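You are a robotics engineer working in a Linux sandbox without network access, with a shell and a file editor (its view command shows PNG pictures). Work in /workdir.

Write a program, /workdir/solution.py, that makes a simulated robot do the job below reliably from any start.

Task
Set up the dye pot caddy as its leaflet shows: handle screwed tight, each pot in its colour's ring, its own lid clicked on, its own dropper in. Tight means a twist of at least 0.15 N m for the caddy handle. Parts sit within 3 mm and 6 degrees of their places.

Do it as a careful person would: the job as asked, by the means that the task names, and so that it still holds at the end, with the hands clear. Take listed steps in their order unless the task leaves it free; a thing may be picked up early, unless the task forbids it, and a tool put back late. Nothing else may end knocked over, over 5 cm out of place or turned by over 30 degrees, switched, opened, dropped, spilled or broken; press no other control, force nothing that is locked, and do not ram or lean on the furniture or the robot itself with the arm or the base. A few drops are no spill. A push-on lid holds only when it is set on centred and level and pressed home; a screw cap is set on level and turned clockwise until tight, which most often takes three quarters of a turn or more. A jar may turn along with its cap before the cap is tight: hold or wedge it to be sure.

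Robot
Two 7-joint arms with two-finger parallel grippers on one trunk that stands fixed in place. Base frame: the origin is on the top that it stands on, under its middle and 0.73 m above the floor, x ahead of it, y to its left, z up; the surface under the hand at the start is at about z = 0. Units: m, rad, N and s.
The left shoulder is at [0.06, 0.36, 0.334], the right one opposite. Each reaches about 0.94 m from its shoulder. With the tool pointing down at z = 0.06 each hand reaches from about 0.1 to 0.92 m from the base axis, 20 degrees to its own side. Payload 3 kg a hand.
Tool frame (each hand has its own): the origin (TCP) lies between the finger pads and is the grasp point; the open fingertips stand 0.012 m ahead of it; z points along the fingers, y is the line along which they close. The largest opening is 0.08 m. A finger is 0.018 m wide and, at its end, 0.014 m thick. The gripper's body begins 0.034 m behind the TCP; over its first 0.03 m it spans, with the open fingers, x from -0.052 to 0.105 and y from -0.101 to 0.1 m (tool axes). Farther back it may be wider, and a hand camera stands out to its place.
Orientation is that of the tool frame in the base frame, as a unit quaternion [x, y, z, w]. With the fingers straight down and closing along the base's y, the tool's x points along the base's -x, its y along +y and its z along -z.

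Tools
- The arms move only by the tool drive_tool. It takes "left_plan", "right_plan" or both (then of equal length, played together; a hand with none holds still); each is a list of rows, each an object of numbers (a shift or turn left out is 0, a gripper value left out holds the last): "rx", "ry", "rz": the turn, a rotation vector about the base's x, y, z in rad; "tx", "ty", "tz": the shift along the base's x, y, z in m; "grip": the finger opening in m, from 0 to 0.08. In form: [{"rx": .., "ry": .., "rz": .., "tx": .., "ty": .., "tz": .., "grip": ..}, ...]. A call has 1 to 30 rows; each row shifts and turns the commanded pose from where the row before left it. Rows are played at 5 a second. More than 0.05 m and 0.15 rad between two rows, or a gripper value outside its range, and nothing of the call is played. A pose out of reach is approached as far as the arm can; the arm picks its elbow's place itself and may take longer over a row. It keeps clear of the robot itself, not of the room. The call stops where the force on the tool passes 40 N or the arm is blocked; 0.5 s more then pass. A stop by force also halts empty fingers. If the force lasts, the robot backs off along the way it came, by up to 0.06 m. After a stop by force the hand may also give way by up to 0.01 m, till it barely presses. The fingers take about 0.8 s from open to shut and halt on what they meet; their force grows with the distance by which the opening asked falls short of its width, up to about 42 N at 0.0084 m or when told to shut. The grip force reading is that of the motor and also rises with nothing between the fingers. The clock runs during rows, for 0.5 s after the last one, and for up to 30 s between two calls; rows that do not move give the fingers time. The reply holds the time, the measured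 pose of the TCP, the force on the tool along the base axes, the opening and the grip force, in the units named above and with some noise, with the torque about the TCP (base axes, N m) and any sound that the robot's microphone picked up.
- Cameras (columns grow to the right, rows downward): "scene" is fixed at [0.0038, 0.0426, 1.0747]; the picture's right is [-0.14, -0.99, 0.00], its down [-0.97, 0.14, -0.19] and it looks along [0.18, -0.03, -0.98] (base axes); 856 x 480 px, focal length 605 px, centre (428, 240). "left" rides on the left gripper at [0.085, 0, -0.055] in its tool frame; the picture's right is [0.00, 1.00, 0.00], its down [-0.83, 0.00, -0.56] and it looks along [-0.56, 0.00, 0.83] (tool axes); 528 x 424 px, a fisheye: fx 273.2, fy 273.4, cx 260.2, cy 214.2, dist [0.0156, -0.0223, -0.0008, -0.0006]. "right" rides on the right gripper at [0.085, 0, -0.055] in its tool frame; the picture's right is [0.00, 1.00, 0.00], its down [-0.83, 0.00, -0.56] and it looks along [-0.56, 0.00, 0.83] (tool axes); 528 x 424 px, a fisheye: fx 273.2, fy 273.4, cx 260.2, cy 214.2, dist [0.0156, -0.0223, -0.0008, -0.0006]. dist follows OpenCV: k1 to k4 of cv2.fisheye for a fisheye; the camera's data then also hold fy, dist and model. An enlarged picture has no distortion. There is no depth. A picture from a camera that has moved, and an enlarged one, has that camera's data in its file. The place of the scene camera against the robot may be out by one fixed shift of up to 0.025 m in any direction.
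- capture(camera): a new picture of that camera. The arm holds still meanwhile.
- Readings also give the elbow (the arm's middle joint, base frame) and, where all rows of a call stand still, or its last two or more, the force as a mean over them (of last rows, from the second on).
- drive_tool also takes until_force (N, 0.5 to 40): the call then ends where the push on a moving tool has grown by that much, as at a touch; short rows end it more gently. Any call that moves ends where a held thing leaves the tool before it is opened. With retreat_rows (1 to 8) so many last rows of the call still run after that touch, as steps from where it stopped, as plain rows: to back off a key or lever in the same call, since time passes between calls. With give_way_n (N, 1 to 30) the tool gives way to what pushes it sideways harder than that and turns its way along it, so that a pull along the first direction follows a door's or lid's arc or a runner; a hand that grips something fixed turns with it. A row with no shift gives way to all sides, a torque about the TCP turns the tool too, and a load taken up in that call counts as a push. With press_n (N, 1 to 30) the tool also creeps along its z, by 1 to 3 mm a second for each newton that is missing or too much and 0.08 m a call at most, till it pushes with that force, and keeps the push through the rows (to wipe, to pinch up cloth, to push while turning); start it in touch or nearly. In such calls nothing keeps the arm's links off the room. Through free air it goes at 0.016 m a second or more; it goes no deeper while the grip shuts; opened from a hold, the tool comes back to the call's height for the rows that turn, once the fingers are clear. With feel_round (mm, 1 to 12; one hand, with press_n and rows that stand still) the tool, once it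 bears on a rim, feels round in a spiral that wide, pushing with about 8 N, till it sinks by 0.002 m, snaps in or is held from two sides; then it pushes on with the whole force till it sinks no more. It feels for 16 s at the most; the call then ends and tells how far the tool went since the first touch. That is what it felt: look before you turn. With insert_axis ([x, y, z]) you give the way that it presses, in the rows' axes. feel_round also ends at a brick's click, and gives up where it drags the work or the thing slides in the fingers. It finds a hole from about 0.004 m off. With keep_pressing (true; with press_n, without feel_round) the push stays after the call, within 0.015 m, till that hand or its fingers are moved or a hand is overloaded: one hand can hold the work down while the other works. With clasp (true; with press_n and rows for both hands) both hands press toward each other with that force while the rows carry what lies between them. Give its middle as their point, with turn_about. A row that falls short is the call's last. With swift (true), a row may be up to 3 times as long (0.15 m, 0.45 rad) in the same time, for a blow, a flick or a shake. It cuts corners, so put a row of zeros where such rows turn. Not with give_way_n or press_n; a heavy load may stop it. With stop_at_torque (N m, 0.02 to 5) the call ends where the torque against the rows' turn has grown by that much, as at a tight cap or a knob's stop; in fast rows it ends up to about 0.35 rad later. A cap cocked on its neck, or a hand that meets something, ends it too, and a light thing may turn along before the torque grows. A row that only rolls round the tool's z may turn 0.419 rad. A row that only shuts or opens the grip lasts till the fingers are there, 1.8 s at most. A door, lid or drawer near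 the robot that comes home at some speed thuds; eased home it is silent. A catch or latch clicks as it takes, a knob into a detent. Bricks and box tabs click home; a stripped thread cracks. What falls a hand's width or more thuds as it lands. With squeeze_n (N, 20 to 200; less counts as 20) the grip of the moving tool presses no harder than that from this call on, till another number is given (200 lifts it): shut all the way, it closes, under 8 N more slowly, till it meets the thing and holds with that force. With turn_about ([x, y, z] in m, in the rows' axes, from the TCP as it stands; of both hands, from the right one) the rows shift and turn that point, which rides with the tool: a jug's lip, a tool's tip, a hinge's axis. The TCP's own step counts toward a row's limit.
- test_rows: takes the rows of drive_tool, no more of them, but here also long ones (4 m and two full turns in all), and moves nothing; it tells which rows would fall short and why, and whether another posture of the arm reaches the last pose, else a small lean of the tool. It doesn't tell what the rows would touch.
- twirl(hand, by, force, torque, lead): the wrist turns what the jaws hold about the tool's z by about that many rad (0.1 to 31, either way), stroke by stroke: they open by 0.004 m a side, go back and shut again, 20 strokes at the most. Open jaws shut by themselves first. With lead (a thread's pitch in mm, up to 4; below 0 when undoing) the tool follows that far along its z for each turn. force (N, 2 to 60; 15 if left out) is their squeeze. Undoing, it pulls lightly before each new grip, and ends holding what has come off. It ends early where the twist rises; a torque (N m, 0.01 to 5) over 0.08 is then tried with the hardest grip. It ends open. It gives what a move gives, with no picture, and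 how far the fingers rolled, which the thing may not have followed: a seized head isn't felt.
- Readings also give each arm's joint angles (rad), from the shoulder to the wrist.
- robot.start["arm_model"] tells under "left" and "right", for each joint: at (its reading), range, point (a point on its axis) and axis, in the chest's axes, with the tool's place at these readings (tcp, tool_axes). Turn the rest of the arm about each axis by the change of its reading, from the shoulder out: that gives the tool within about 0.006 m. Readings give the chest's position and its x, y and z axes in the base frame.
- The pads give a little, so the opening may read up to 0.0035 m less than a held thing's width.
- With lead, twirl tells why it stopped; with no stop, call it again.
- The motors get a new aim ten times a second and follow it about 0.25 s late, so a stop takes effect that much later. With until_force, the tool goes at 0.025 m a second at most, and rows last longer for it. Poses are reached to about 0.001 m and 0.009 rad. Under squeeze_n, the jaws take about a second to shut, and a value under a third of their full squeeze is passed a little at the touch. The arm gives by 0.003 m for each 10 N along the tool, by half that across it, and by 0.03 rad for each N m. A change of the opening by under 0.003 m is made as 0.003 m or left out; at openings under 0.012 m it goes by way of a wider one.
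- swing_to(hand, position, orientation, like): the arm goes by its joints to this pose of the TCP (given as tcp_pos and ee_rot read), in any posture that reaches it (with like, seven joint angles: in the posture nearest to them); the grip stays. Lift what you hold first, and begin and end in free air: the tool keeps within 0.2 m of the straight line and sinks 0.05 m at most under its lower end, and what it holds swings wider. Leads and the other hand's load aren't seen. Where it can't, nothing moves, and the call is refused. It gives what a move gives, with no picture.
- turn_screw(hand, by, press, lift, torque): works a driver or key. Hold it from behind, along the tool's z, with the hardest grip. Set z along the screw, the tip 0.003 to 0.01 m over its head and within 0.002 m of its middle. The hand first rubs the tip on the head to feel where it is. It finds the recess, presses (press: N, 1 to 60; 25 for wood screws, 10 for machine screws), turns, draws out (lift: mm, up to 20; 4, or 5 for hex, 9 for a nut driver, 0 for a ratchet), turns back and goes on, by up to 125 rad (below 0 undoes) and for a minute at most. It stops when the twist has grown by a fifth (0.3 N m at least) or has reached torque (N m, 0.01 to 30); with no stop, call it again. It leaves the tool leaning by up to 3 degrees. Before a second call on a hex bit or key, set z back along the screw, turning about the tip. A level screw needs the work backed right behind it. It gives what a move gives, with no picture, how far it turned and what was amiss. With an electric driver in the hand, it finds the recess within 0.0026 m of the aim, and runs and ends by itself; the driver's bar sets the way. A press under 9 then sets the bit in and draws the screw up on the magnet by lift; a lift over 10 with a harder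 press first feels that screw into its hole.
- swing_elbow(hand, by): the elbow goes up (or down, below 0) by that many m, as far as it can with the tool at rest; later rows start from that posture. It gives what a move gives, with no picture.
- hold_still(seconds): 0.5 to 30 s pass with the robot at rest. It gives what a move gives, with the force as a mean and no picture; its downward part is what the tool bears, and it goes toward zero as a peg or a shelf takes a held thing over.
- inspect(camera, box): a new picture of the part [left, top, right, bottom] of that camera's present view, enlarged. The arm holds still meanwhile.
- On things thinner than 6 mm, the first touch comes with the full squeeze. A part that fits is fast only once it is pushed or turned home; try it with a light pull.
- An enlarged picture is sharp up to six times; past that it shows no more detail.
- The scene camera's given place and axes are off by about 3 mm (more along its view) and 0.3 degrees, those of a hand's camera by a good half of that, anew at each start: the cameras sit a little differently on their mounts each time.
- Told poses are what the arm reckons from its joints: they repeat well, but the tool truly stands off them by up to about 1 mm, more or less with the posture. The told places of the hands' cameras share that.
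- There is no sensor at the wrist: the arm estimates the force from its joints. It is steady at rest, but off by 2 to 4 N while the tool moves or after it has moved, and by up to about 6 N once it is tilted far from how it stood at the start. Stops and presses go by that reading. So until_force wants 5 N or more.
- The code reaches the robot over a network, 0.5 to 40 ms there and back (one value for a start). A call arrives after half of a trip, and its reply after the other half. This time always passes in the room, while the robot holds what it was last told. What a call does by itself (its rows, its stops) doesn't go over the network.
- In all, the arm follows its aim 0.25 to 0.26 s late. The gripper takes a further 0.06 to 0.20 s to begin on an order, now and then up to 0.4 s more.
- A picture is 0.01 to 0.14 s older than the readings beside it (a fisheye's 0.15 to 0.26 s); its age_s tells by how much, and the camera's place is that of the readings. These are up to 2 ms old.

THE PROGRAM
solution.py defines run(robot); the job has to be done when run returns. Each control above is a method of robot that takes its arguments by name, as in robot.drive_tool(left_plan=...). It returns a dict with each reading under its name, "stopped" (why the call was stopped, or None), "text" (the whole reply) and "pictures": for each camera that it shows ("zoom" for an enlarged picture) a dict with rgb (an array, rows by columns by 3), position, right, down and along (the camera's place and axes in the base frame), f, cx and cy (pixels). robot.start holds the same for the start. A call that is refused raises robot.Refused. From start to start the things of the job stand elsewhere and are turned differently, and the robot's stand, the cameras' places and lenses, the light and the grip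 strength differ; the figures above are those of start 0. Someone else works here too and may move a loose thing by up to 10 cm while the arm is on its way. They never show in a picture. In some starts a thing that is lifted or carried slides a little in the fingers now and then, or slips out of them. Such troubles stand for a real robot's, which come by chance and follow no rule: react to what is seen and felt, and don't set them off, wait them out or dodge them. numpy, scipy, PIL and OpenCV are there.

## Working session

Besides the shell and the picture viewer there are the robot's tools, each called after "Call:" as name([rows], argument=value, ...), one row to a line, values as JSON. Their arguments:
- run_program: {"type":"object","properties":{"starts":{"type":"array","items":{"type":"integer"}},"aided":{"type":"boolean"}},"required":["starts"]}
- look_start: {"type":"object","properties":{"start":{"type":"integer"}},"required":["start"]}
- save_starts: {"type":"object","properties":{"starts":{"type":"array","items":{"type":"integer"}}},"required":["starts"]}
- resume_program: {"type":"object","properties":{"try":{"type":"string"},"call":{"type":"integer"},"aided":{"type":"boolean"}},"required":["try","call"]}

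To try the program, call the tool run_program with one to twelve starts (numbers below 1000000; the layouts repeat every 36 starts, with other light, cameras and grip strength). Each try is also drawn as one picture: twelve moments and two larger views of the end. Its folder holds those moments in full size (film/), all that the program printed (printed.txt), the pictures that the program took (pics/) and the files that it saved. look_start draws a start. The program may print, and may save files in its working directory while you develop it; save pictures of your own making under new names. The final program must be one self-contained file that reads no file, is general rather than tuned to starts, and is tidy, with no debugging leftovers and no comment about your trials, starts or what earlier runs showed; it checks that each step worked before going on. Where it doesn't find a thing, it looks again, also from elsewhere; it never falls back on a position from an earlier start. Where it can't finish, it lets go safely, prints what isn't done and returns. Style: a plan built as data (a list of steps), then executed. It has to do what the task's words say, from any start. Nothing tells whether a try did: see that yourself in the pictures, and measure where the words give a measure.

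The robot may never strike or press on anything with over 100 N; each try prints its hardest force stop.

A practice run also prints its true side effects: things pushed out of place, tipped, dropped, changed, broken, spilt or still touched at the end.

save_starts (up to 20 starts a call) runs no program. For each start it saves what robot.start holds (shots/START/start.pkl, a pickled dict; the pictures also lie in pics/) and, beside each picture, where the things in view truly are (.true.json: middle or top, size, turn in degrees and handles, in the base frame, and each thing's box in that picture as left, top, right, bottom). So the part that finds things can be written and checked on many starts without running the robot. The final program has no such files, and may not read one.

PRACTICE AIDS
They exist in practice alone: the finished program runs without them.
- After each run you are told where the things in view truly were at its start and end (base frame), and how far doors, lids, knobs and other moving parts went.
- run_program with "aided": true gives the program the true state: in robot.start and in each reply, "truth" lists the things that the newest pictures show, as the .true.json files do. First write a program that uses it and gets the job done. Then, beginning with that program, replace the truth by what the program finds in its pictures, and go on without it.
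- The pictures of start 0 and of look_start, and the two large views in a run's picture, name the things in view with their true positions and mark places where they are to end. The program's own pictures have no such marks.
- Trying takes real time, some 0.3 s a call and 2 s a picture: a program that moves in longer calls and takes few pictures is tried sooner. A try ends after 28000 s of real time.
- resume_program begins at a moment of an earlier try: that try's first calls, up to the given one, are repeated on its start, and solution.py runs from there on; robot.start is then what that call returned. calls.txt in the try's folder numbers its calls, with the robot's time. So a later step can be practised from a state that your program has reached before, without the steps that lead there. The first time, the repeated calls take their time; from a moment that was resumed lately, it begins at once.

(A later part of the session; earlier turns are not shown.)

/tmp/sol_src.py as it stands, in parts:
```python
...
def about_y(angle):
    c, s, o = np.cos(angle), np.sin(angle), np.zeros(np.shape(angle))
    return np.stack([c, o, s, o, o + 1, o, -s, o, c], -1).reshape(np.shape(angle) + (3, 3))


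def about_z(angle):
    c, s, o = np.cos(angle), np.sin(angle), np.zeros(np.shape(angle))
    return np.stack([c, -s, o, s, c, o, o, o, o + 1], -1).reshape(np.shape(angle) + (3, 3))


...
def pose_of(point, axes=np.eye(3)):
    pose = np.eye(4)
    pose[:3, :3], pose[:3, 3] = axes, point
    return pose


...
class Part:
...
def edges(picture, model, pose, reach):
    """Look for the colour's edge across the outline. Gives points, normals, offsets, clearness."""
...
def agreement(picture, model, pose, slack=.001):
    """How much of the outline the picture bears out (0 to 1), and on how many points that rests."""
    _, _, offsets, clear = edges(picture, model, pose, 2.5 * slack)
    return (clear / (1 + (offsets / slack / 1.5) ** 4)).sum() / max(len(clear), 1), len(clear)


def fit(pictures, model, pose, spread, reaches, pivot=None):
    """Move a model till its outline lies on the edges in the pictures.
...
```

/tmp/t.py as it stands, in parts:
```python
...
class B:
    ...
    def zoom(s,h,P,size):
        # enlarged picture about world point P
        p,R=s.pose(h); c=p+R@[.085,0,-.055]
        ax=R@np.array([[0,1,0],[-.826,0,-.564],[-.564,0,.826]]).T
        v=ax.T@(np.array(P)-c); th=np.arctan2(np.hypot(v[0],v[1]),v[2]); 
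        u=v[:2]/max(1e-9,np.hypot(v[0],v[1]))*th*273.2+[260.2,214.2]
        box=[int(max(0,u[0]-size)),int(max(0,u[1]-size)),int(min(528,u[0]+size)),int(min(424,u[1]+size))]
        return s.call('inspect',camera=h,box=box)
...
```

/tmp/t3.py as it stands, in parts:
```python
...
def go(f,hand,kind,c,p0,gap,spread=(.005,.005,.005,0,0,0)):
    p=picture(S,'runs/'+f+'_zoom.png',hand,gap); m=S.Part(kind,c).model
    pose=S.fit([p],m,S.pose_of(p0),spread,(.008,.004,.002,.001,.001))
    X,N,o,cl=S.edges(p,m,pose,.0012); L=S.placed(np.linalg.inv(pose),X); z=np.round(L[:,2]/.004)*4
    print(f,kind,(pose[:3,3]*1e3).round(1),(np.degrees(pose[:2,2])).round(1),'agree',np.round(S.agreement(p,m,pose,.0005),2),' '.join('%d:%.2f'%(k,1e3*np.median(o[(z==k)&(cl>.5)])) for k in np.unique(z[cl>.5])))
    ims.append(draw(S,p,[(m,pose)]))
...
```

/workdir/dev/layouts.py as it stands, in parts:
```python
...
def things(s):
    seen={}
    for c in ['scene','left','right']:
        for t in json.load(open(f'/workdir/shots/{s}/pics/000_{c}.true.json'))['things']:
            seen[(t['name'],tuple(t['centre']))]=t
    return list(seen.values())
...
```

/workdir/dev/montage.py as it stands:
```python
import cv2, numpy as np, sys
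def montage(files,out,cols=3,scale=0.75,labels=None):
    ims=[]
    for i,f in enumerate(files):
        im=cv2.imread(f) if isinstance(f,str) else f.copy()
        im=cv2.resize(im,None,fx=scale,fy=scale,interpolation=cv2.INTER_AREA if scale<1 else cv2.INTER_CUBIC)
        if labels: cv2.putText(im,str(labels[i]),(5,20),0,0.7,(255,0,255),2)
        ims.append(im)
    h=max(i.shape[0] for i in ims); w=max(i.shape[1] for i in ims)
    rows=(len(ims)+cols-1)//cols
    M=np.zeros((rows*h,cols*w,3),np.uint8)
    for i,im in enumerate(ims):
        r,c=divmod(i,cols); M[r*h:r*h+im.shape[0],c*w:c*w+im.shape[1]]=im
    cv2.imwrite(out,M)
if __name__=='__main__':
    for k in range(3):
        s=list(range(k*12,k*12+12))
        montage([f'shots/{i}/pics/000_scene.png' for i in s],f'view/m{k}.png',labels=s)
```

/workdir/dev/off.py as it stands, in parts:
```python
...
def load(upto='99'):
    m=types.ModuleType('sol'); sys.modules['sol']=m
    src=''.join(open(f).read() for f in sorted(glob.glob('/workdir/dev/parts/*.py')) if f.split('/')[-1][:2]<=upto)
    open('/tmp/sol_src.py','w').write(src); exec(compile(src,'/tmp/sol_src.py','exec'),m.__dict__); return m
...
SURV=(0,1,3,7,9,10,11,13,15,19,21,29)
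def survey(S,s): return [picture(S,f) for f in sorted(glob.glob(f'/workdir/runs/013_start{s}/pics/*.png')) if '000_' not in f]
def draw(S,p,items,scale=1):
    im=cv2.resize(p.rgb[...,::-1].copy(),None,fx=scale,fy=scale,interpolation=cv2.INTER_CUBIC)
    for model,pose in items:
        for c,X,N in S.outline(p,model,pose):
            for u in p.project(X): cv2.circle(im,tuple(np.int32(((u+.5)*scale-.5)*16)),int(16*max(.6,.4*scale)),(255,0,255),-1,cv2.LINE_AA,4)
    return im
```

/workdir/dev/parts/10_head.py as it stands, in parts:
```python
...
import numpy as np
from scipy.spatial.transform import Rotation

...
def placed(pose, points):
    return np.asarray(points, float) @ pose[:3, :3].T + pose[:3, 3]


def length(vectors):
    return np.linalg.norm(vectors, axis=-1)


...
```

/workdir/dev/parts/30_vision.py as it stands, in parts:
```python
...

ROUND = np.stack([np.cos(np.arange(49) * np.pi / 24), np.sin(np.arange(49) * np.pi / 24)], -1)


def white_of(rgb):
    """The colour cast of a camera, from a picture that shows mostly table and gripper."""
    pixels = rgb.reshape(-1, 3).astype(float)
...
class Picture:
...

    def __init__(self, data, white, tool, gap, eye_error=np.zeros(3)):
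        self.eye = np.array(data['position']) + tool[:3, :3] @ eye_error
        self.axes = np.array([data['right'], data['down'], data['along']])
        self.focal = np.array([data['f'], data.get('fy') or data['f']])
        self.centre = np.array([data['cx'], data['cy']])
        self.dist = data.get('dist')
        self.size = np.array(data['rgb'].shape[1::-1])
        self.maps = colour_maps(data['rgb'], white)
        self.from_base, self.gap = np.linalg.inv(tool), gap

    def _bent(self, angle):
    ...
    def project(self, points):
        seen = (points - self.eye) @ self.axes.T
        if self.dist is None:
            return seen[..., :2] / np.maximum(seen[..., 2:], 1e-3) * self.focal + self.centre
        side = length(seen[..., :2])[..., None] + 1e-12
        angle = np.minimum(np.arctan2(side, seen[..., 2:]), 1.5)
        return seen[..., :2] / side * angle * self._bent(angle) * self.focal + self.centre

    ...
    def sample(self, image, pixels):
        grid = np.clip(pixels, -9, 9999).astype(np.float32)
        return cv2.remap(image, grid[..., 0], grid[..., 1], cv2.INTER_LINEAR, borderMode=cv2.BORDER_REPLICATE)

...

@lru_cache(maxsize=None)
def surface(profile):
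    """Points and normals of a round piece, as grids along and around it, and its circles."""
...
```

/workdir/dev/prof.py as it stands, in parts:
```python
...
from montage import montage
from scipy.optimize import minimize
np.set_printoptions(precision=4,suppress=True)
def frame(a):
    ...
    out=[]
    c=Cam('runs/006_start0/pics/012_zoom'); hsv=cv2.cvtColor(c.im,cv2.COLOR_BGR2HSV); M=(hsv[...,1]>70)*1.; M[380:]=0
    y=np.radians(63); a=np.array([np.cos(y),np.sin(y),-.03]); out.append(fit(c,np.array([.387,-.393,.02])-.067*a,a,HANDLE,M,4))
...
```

View /workdir/view/t.png

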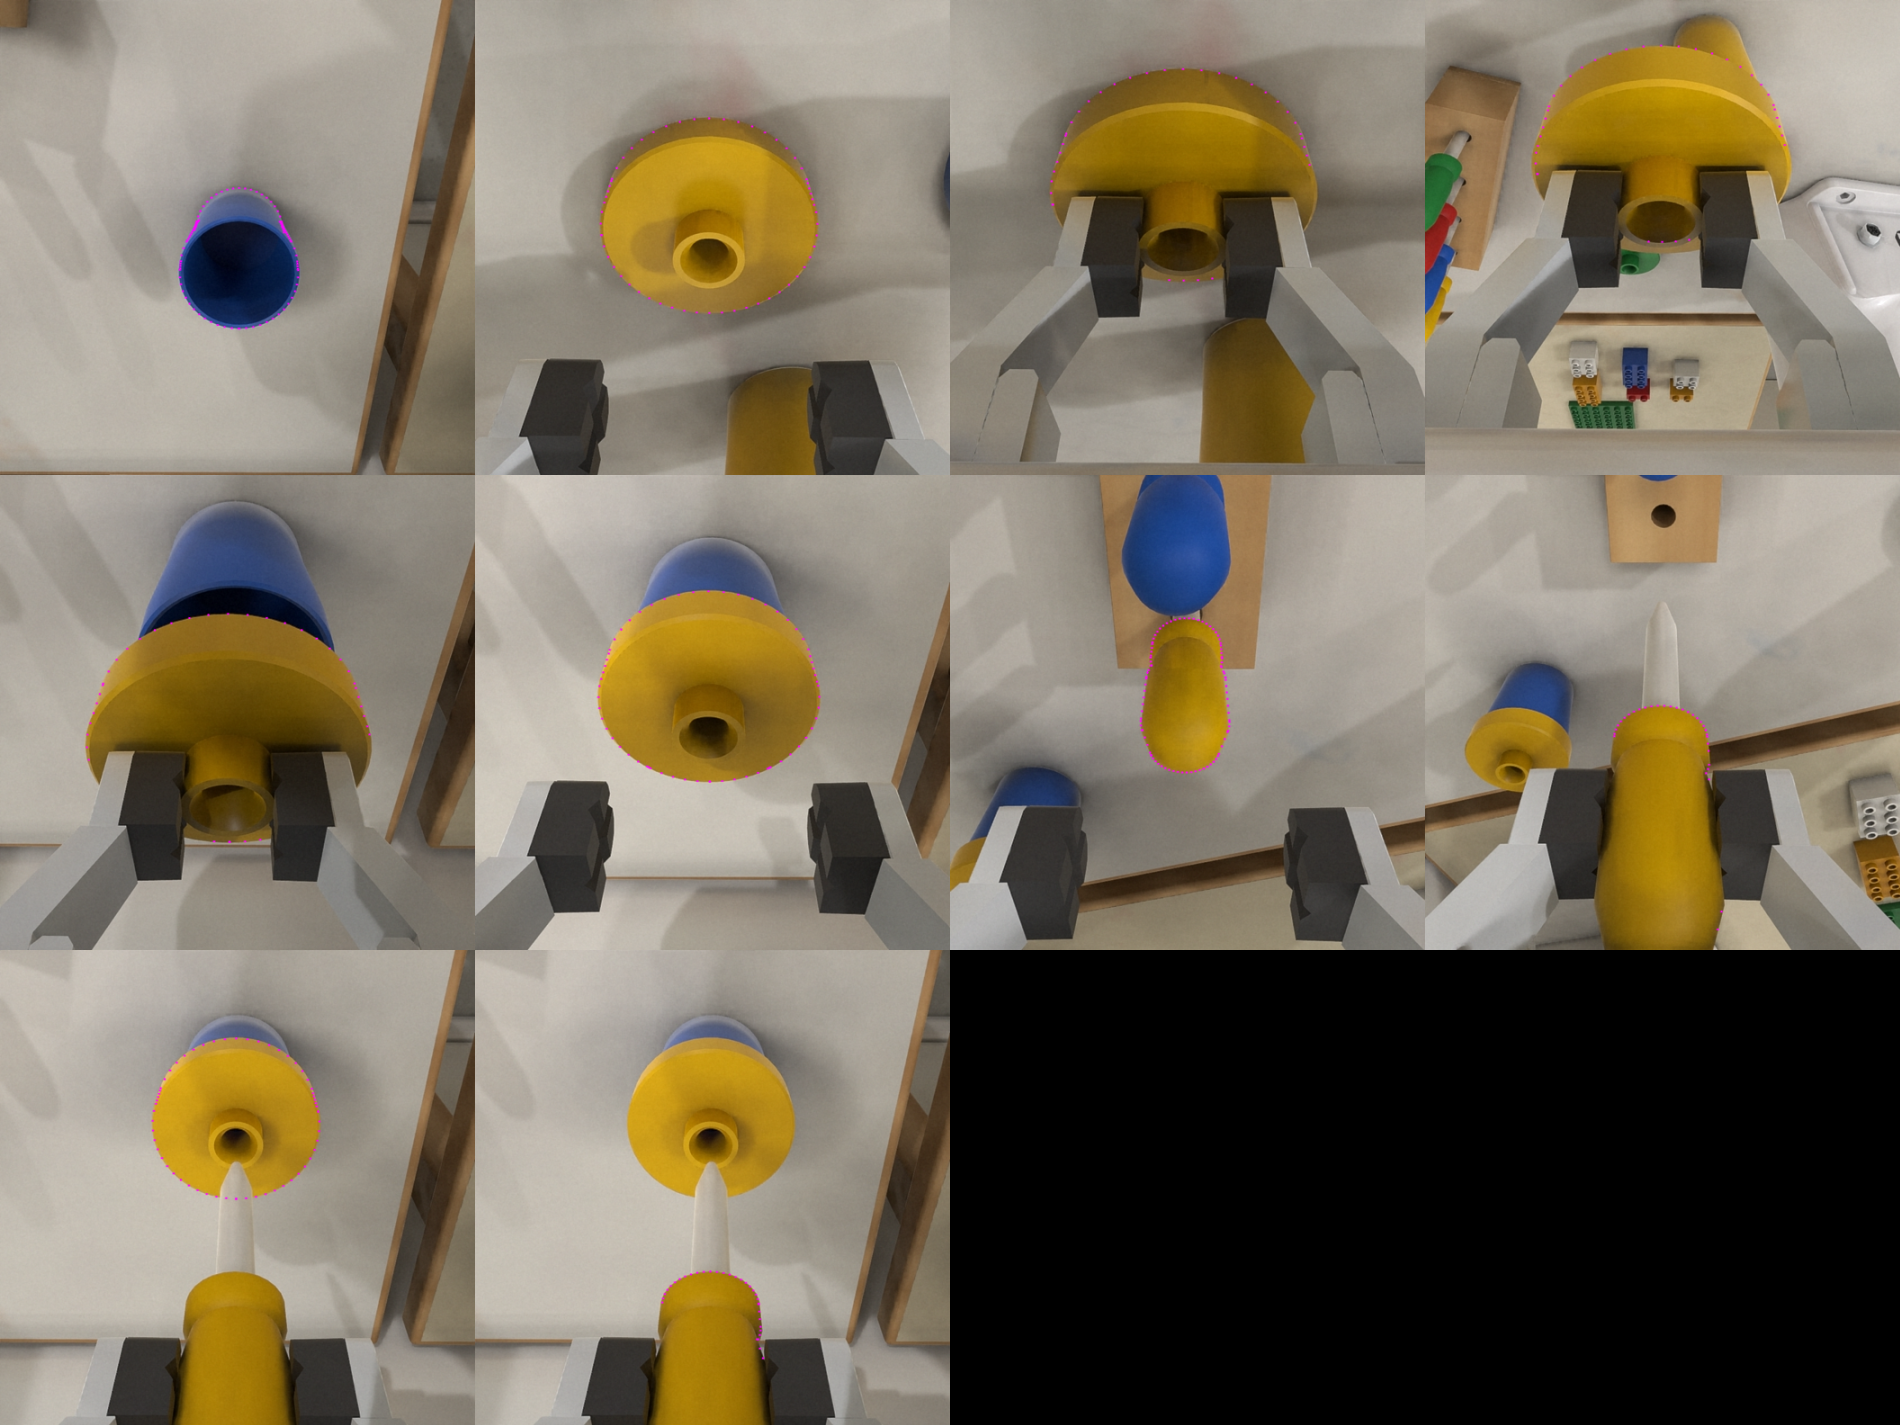

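```bash
cd /workdir; python - <<'E'
import re
p='dev/parts/30_vision.py'; s=open(p).read()
s=s.replace("""    def __init__(self, data, white, tool, gap, eye_error=np.zeros(3)):
        self.eye = np.array(data['position']) + tool[:3, :3] @ eye_error
""","""    def __init__(self, data, white, tool, gap, eye_error=np.zeros(3)):
        self.eye = np.array(data['position']) + tool[:3, :3] @ eye_error
""")
s=s.replace("""        self.from_base, self.gap = np.linalg.inv(tool), gap
""","""        self.light = cv2.GaussianBlur(data['rgb'].mean(-1).astype(np.float32), (0, 0), .7)
        self.tool, self.from_base, self.gap = tool, np.linalg.inv(tool), gap
""")
s=s.replace("""@lru_cache(maxsize=None)
def surface""",'''def eye_error_of(pictures):
    """How far a camera sits off its told place (tool axes), by where it sees its open finger pads."""
    corners = np.array(PAD_OUTLINE) / 1000
    sides = np.roll(corners, -1, 0) - corners
    flat = np.concatenate([corners + share * sides for share in (.2, .4, .6, .8)])
    out = np.tile(sides[:, ::-1] * [1, -1] / length(sides)[:, None], (4, 1))
    weights = np.tile(length(sides), 8)

    def misfit(error, step):
        total = 0.
        for picture in pictures:
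            rims = np.array([flat - step * out, flat + step * out])
            points = [.003, picture.gap / 2, -.002] + rims @ [[0, 1, 0], [.55, 0, .835]]
            points = np.concatenate([points, points * [1, -1, 1]], 1) - error
            inside, outside = picture.sample(picture.light, picture.project(placed(picture.tool, points)))
            total += weights @ np.minimum((outside - inside) / (outside + inside + 20), .3)
        return -total

    error = np.zeros(3)
    for step in (.0015, .0005):
        simplex = error + np.r_[np.zeros((1, 3)), np.eye(3) * step]
        error = minimize(misfit, error, (step,), 'Nelder-Mead',
                         options={'initial_simplex': simplex, 'xatol': 2e-5, 'fatol': 1}).x
    return error if length(error) < .006 else np.zeros(3)


@lru_cache(maxsize=None)
def surface''')
s=s.replace("""np.sin(np.arange(49) * np.pi / 24)], -1)
""","""np.sin(np.arange(49) * np.pi / 24)], -1)
# A finger pad as its hand's camera sees it, in mm: outward from its face, and across the line of sight.
PAD_OUTLINE = ((12.8, .8), (8.6, 12.4), (-1.7, 12.3), (-2.8, 10.4), (-2.5, 8.8), (-4.4, 7.7), (-5.3, 4.9),
               (-5.3, 2.), (-4.6, -.3), (-2.9, -1.7), (-3.8, -3.8), (-2.6, -8.4), (5.1, -8.7), (12., -.3))
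""")
open(p,'w').write(s)
p='dev/parts/10_head.py'; s=open(p).read()
s=s.replace("from scipy.spatial","from scipy.optimize import minimize\nfrom scipy.spatial"); open(p,'w').write(s)
E
cat > /tmp/t4.py <<'E'
import sys,time; sys.path.insert(0,'dev')
from off import *
S=load('30'); np.set_printoptions(suppress=True,linewidth=200); A=[]
for s in range(36):
    A.append([S.eye_error_of([picture(S,f'shots/{s}/pics/000_{h}.png')])*1e3 for h in S.HANDS])
A=np.array(A); print('mean',A.mean(0).round(2),'sd',A.std(0).round(2),'max',np.abs(A).max(0).round(1))
for s in SURV[:6]:
    P=survey(S,s); print(s,'L',*[(S.eye_error_of([p])*1e3).round(1) for p in P[:3]],A[s,0].round(1),'R',*[(S.eye_error_of([p])*1e3).round(1) for p in P[3:]],A[s,1].round(1))
E
python /tmp/t4.py
```

```text
mean [[-0.05  0.26 -0.2 ]
 [ 0.15  0.3   0.1 ]] sd [[1.33 1.02 1.71]
 [1.34 0.9  1.4 ]] max [[3.4 3.3 4.3]
 [3.5 1.7 3.1]]
0 L [-1.3  1.2  1.4] [-1.5  1.1  1.4] [-1.3  1.2  1.3] [-1.6  1.2  1.5] R [0.8 0.9 0.3] [0.8 0.9 0.3] [0.6 1.  0.3] [1.  1.  0.3]
1 L [ 0.  -0.6  1.2] [-0.1 -0.5  0.9] [ 0.4 -0.5  1. ] [ 0.3 -0.7  1. ] R [ 1.4  1.2 -2.1] [ 1.   1.3 -2.3] [ 1.1  1.3 -2.2] [ 1.4  1.3 -2.2]
3 L [-1.3  1.1  3.9] [-1.6  1.1  4. ] [-1.4  1.2  4. ] [-1.2  1.   4. ] R [-0.9  0.4  1.2] [-0.8  0.4  1.1] [-1.1  0.4  1.3] [-0.8  0.4  1.2]
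7 L [-0.5 -0.5  1.3] [-1.  -0.5  1.3] [-0.3 -0.5  1.2] [-0.7 -0.5  1.3] R [-1.2 -0.3  2.9] [-1.1 -0.2  2.8] [-1.3 -0.3  2.9] [-1.2 -0.3  2.8]
9 L [-0.8  2.2 -2.4] [-1.   2.1 -2.6] [-0.9  2.2 -2.4] [-0.8  2.2 -2.4] R [-1.   1.3  1.8] [-1.2  1.3  1.7] [-1.2  1.4  1.8] [-1.4  1.2  1.8]
10 L [ 1.3 -0.   0.8] [1.6 0.  0.8] [1.4 0.  0.8] [1.5 0.1 0.7] R [-2.1 -0.8  1.4] [-1.9 -0.9  1.3] [-2.3 -0.6  1.3] [-2.3 -0.7  1.2]
```

```bash
cd /workdir; sed -i "s/self.centre = np.array(\[data\['cx'\], data\['cy'\]\])/self.centre = np.array([data['cx'], data['cy']]) - .5/" dev/parts/30_vision.py
cat >> dev/off.py <<'E'
def calibrated(S,f,hand=None,gap=.08):
    hand=hand or ('left' if 'left' in f.split('/')[-1] else 'right')
    return picture(S,f,hand,gap,eye_error=S.eye_error_of([picture(S,'/'.join(f.split('/')[:-1])+f'/000_{hand}.png')]))
def survey(S,s): return [calibrated(S,f) for f in sorted(glob.glob(f'/workdir/runs/013_start{s}/pics/*.png')) if '000_' not in f]
E
python /tmp/t4.py | head -3; sed -i "s/p=picture(S,'runs/p=calibrated(S,'runs/" /tmp/t3.py; python /tmp/t3.py; python - <<'E'
import sys,glob
sys.path.insert(0,'dev')
from montage import montage
f=sorted(glob.glob('runs/006_start0/pics/*zoom.png')+glob.glob('runs/008_start0/pics/*zoom.png')+glob.glob('runs/011_start0/pics/*zoom.png'))
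montage(f,'view/t.png',cols=5,scale=.6,labels=[x[5:8]+x.split('/')[-1][:3] for x in f])
E
```

```text
mean [[ 0.07  0.05 -0.06]
 [ 0.3   0.09  0.23]] sd [[1.33 1.01 1.69]
 [1.35 0.89 1.4 ]] max [[3.4 3.  4.2]
015_start0/pics/014 pot [502.3 420.4   1.5] [0. 0.] agree [  0.53 101.  ] 0:-0.83 4:-0.52 8:-0.18 12:0.29 16:0.14 20:-0.07 24:-0.07 28:-0.07 32:-0.07 36:0.00 40:-0.19 44:-0.13 48:-0.03 52:0.16 56:0.06 60:0.31
015_start0/pics/019 lid [204.6  40.6   0.2] [0. 0.] agree [ 0.81 59.  ] 0:-0.12 4:0.00 8:0.25 12:0.06
015_start0/pics/024 lid [204.4  40.5  -0.1] [0. 0.] agree [ 0.68 36.  ] 0:0.00 4:-0.55 8:0.09 12:0.18
015_start0/pics/027 lid [204.2  40.3 172.8] [-0.7  2.5] agree [ 0.68 36.  ] 0:0.00 4:0.09 8:0.43 12:0.25
015_start0/pics/032 lid [500.2 419.3  80.1] [-0.9 -0.3] agree [ 0.93 37.  ] 0:0.00 4:-0.06 8:0.09 12:0.03
015_start0/pics/052 lid [503.9 419.4  49.5] [0. 0.] agree [ 0.92 63.  ] 0:-0.06 4:0.03 8:0.22 12:0.00
015_start0/pics/058 dropper [381.  310.7   8. ] [0. 0.] agree [ 0.9 93. ] 60:0.09 64:0.40 68:0.31 76:0.06 80:-0.43 84:-0.40 88:-0.37 92:-0.31 96:-0.06 100:0.00 104:-0.06
015_start0/pics/066 dropper [381.3 311.5 117.1] [-0.4 -0.7] agree [ 0.94 27.  ] 60:0.00 68:0.12 100:0.03
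015_start0/pics/070 lid [503.8 419.6  49.1] [0. 0.] agree [ 0.83 59.  ] 0:-0.06 4:0.22 8:0.31 12:0.00
015_start0/pics/070 dropper [499.2 419.6  86.9] [-0.6  0.3] agree [ 0.95 26.  ] 60:0.00 72:0.12
```

View /workdir/view/t.png

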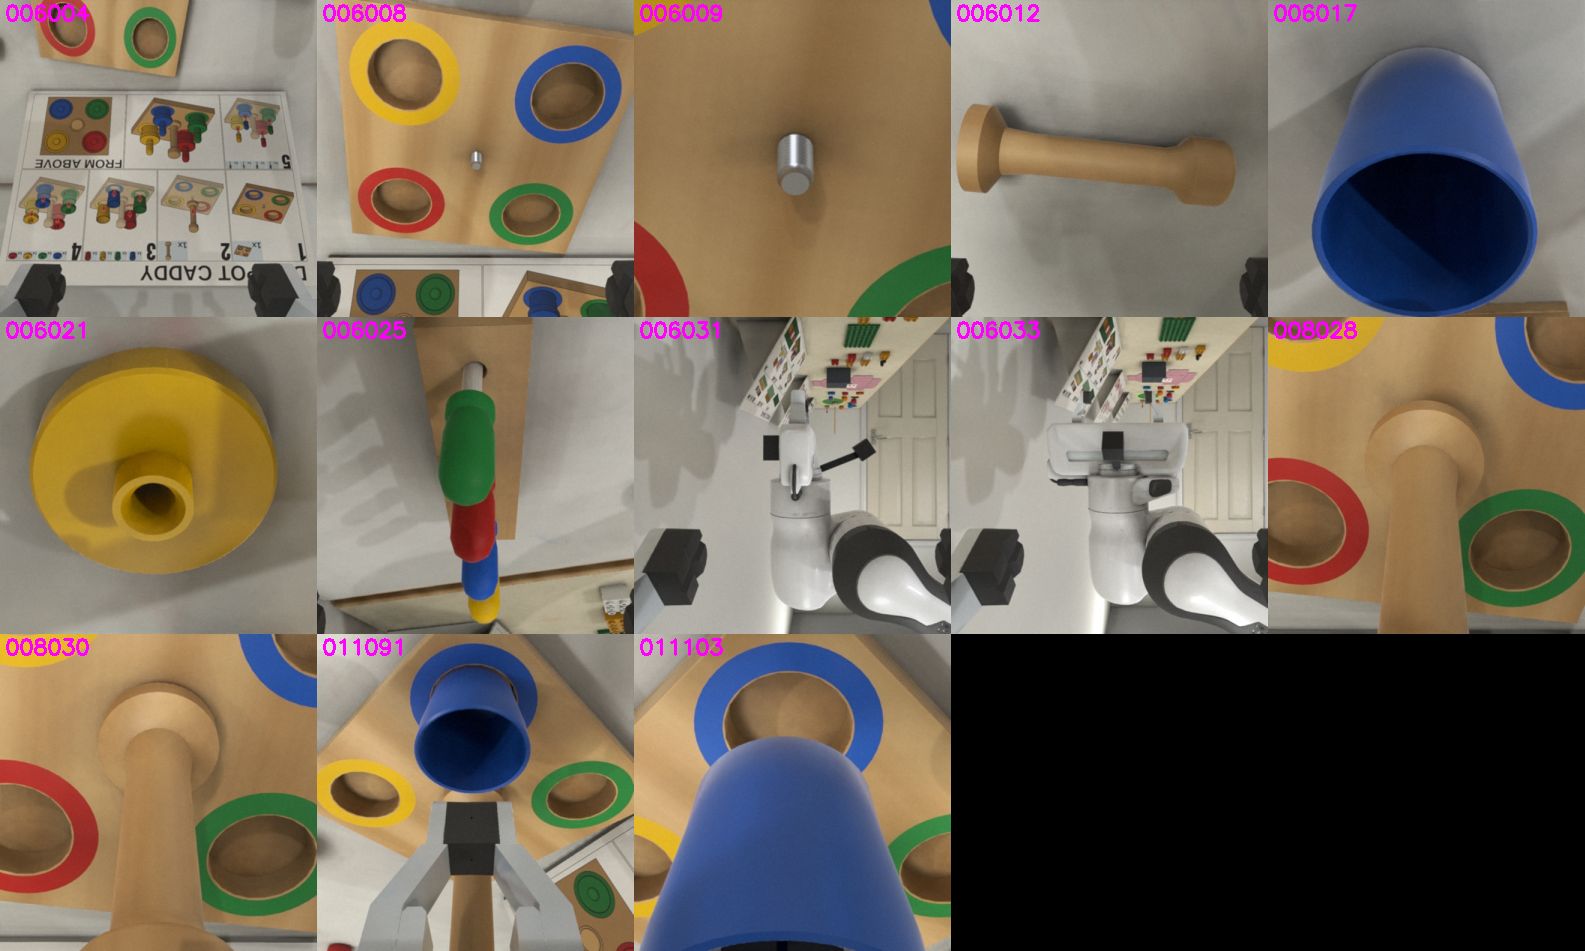

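```bash
cd /workdir; cat > /tmp/t3.py <<'E'
import sys,time; sys.path.insert(0,'dev')
from off import *
S=load('30'); ims=[]
np.set_printoptions(suppress=True,linewidth=200)
def go(f,hand,m,pose,gap=.08,spread=(.005,.005,.0003,0,0,0),bin=4):
    p=calibrated(S,'runs/'+f+'_zoom.png',hand,gap)
    pose=S.fit([p],m,pose,spread,(.008,.004,.002,.001,.001))
    X,N,o,cl=S.edges(p,m,pose,.0015); L=S.placed(np.linalg.inv(pose),X); z=np.round(L[:,2]*1e3/bin)*bin
    print(f,p.eye.round(2),(pose[:3,3]*1e3).round(1),(np.degrees(pose[:3,2])).round(1),'agree',np.round(S.agreement(p,m,pose,.0005),2),' '.join('%d:%.2f'%(k,1e3*np.median(o[(z==k)&(cl>.5)])) for k in np.unique(z[cl>.5])))
    ims.append(draw(S,p,[(m,pose)])); return p,pose
M=lambda k,c:S.Part(k,c).model
go('006_start0/pics/008','right',S.CADDY,S.pose_of([.341,-.159,0],S.about_z(172*S.DEG)),spread=(.005,.005,.003,0,0,.1))
R=S.about_z(63*S.DEG)@S.about_y(92*S.DEG); go('006_start0/pics/012','right',M('handle','wood'),S.pose_of(np.array([.387,-.393,.02])-R[:,2]*.067,R),spread=(.005,.005,.0003,0,0,.1))
for h in('left',): 
  go('006_start0/pics/017',h,M('pot','blue'),S.pose_of([.328,.069,0]))
  go('006_start0/pics/021',h,M('lid','yellow'),S.pose_of([.204,.041,0]))
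  go('006_start0/pics/025',h,M('dropper','green'),S.pose_of([.339,.177,.005]),spread=(.005,.005,.0003,.03,.03,0),bin=3)
go('015_start0/pics/058','left',M('dropper','yellow'),S.pose_of([.382,.314,.005]),.04,spread=(.005,.005,.0003,.03,.03,0),bin=3)
montage(ims,'view/t.png',cols=3,scale=1)
# leaflet discs: triangulate in the surveys
for s in SURV:
    P=survey(S,s); t=[t for t in things(s) if t['name']=='dye pot caddy leaflet'][0]
    L=S.pose_of([*t['centre'][:2],0],S.about_z((t['yaw']+90)*S.DEG))@S.pose_of([-.0965,0,0]); o=[]
    for pc in S.LEAFLET:
        m=[(pc[0],pc[1],np.eye(4))]; T=S.fit(P,m,L@pc[2],(.02,.02,.02,0,0,0),(.02,.012,.008,.005,.004))
        o.append((S.placed(np.linalg.inv(L),T[:3,3])*1e3).round().astype(int)); e=[S.edges(p,m,T,.004) for p in P]
        o.append('%.1f'%(1e3*np.median(np.concatenate([x[2][x[3]>.5] for x in e]))))
    print(s,*o)
E
python /tmp/t3.py
```

```text
006_start0/pics/008 [ 0.19 -0.16  0.24] [ 339.2 -158.1    2.4] [ 0.   0.  57.3] agree [  0.63 212.  ] 24:0.33
006_start0/pics/012 [ 0.33 -0.37  0.19] [ 356.5 -453.5   22.2] [26.1 51.  -2. ] agree [  0.54 183.  ] 0:-0.08 4:-0.35 8:0.00 12:0.12 16:-0.08 20:-0.38 24:-0.58 28:-0.77 32:-0.54 36:-0.65 40:-0.65 44:-0.65 48:-0.65 52:-0.65 56:-0.62 60:-0.62 64:-0.65 68:-0.58 72:-0.58 76:-0.62 80:-0.58 84:-0.54 88:-0.50 92:-0.46 96:-0.38 100:0.00 104:0.46 108:1.19 112:-0.62 116:-0.77 120:-0.73 124:-0.77 128:-1.23
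006_start0/pics/017 [ 0.29 -0.02  0.17] [329.4  72.8  -0. ] [ 0.   0.  57.3] agree [ 0.57 93.  ] 8:-0.69 12:-0.38 16:-0.04 20:-0.12 24:-0.12 28:-0.08 32:-0.08 36:-0.04 40:-0.04 44:-0.27 48:-0.38 52:0.00 56:0.08 60:0.00
006_start0/pics/021 [ 0.2  -0.04  0.13] [204.6  43.7  -0.2] [ 0.   0.  57.3] agree [ 0.75 59.  ] 0:-0.23 4:-0.31 8:-0.12 12:-0.46
006_start0/pics/025 [0.3  0.07 0.19] [337.4 179.5   5.2] [ 2.8  2.3 57.2] agree [  0.89 104.  ] 60:0.08 63:0.27 66:0.38 72:0.77 75:0.04 78:-0.12 81:-0.12 84:-0.08 87:-0.04 90:0.00 93:0.08 96:0.35 99:0.27 102:0.23 105:0.08
015_start0/pics/058 [0.35 0.23 0.19] [380.5 308.9   5.2] [ 1.   2.9 57.2] agree [ 0.87 95.  ] 60:0.15 63:0.54 66:0.58 75:0.62 78:-0.12 81:-0.08 84:-0.08 87:0.00 90:0.08 93:0.23 96:0.35 99:0.23 102:0.08
0 [  17 -154   37] 0.3 [ 17 -96  38] 1.0 [  45 -153   92] 1.5 [ 45 -96  91] 1.5
1 [  17 -155   37] 0.4 [ 17 -97  37] 0.7 [  35 -147  104] 1.7 [ 47 -96  89] 1.3
3 [  17 -156   35] 0.8 [ 16 -98  35] 1.2 [  43 -157   87] 1.0 [ 44 -99  90] 1.4
7 [  19 -155   36] 0.2 [ 19 -96  34] 0.7 [  42 -149   96] 2.0 [ 49 -95  84] 1.4
9 [  16 -154   35] 0.5 [ 15 -96  35] 1.0 [  45 -154   88] 2.2 [ 45 -96  88] 1.9
10 [  15 -156   39] 0.3 [ 15 -97  39] 0.7 [  45 -154   90] 1.0 [ 45 -96  90] 1.3
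11 [  17 -155   35] 0.3 [ 17 -97  37] 1.0 [  45 -153   91] 1.7 [ 46 -96  90] 1.3
13 [  17 -154   36] 0.3 [ 17 -95  36] 0.9 [  47 -152   89] 1.2 [ 47 -94  89] 1.4
15 [  19 -154   36] 0.7 [ 19 -95  37] 1.1 [  47 -152   86] 1.3 [ 46 -95  84] 1.1
19 [  18 -156   36] 0.3 [ 18 -98  37] 0.8 [  46 -154   92] 1.3 [ 37 -88 102] 1.2
21 [  17 -153   33] 0.3 [ 17 -94  32] 0.9 [  47 -150   85] 1.4 [ 46 -93  83] 1.2
29 [  17 -155   35] 0.7 [ 17 -95  36] 1.0 [  45 -152   85] 1.3 [ 47 -96  88] 1.1
```

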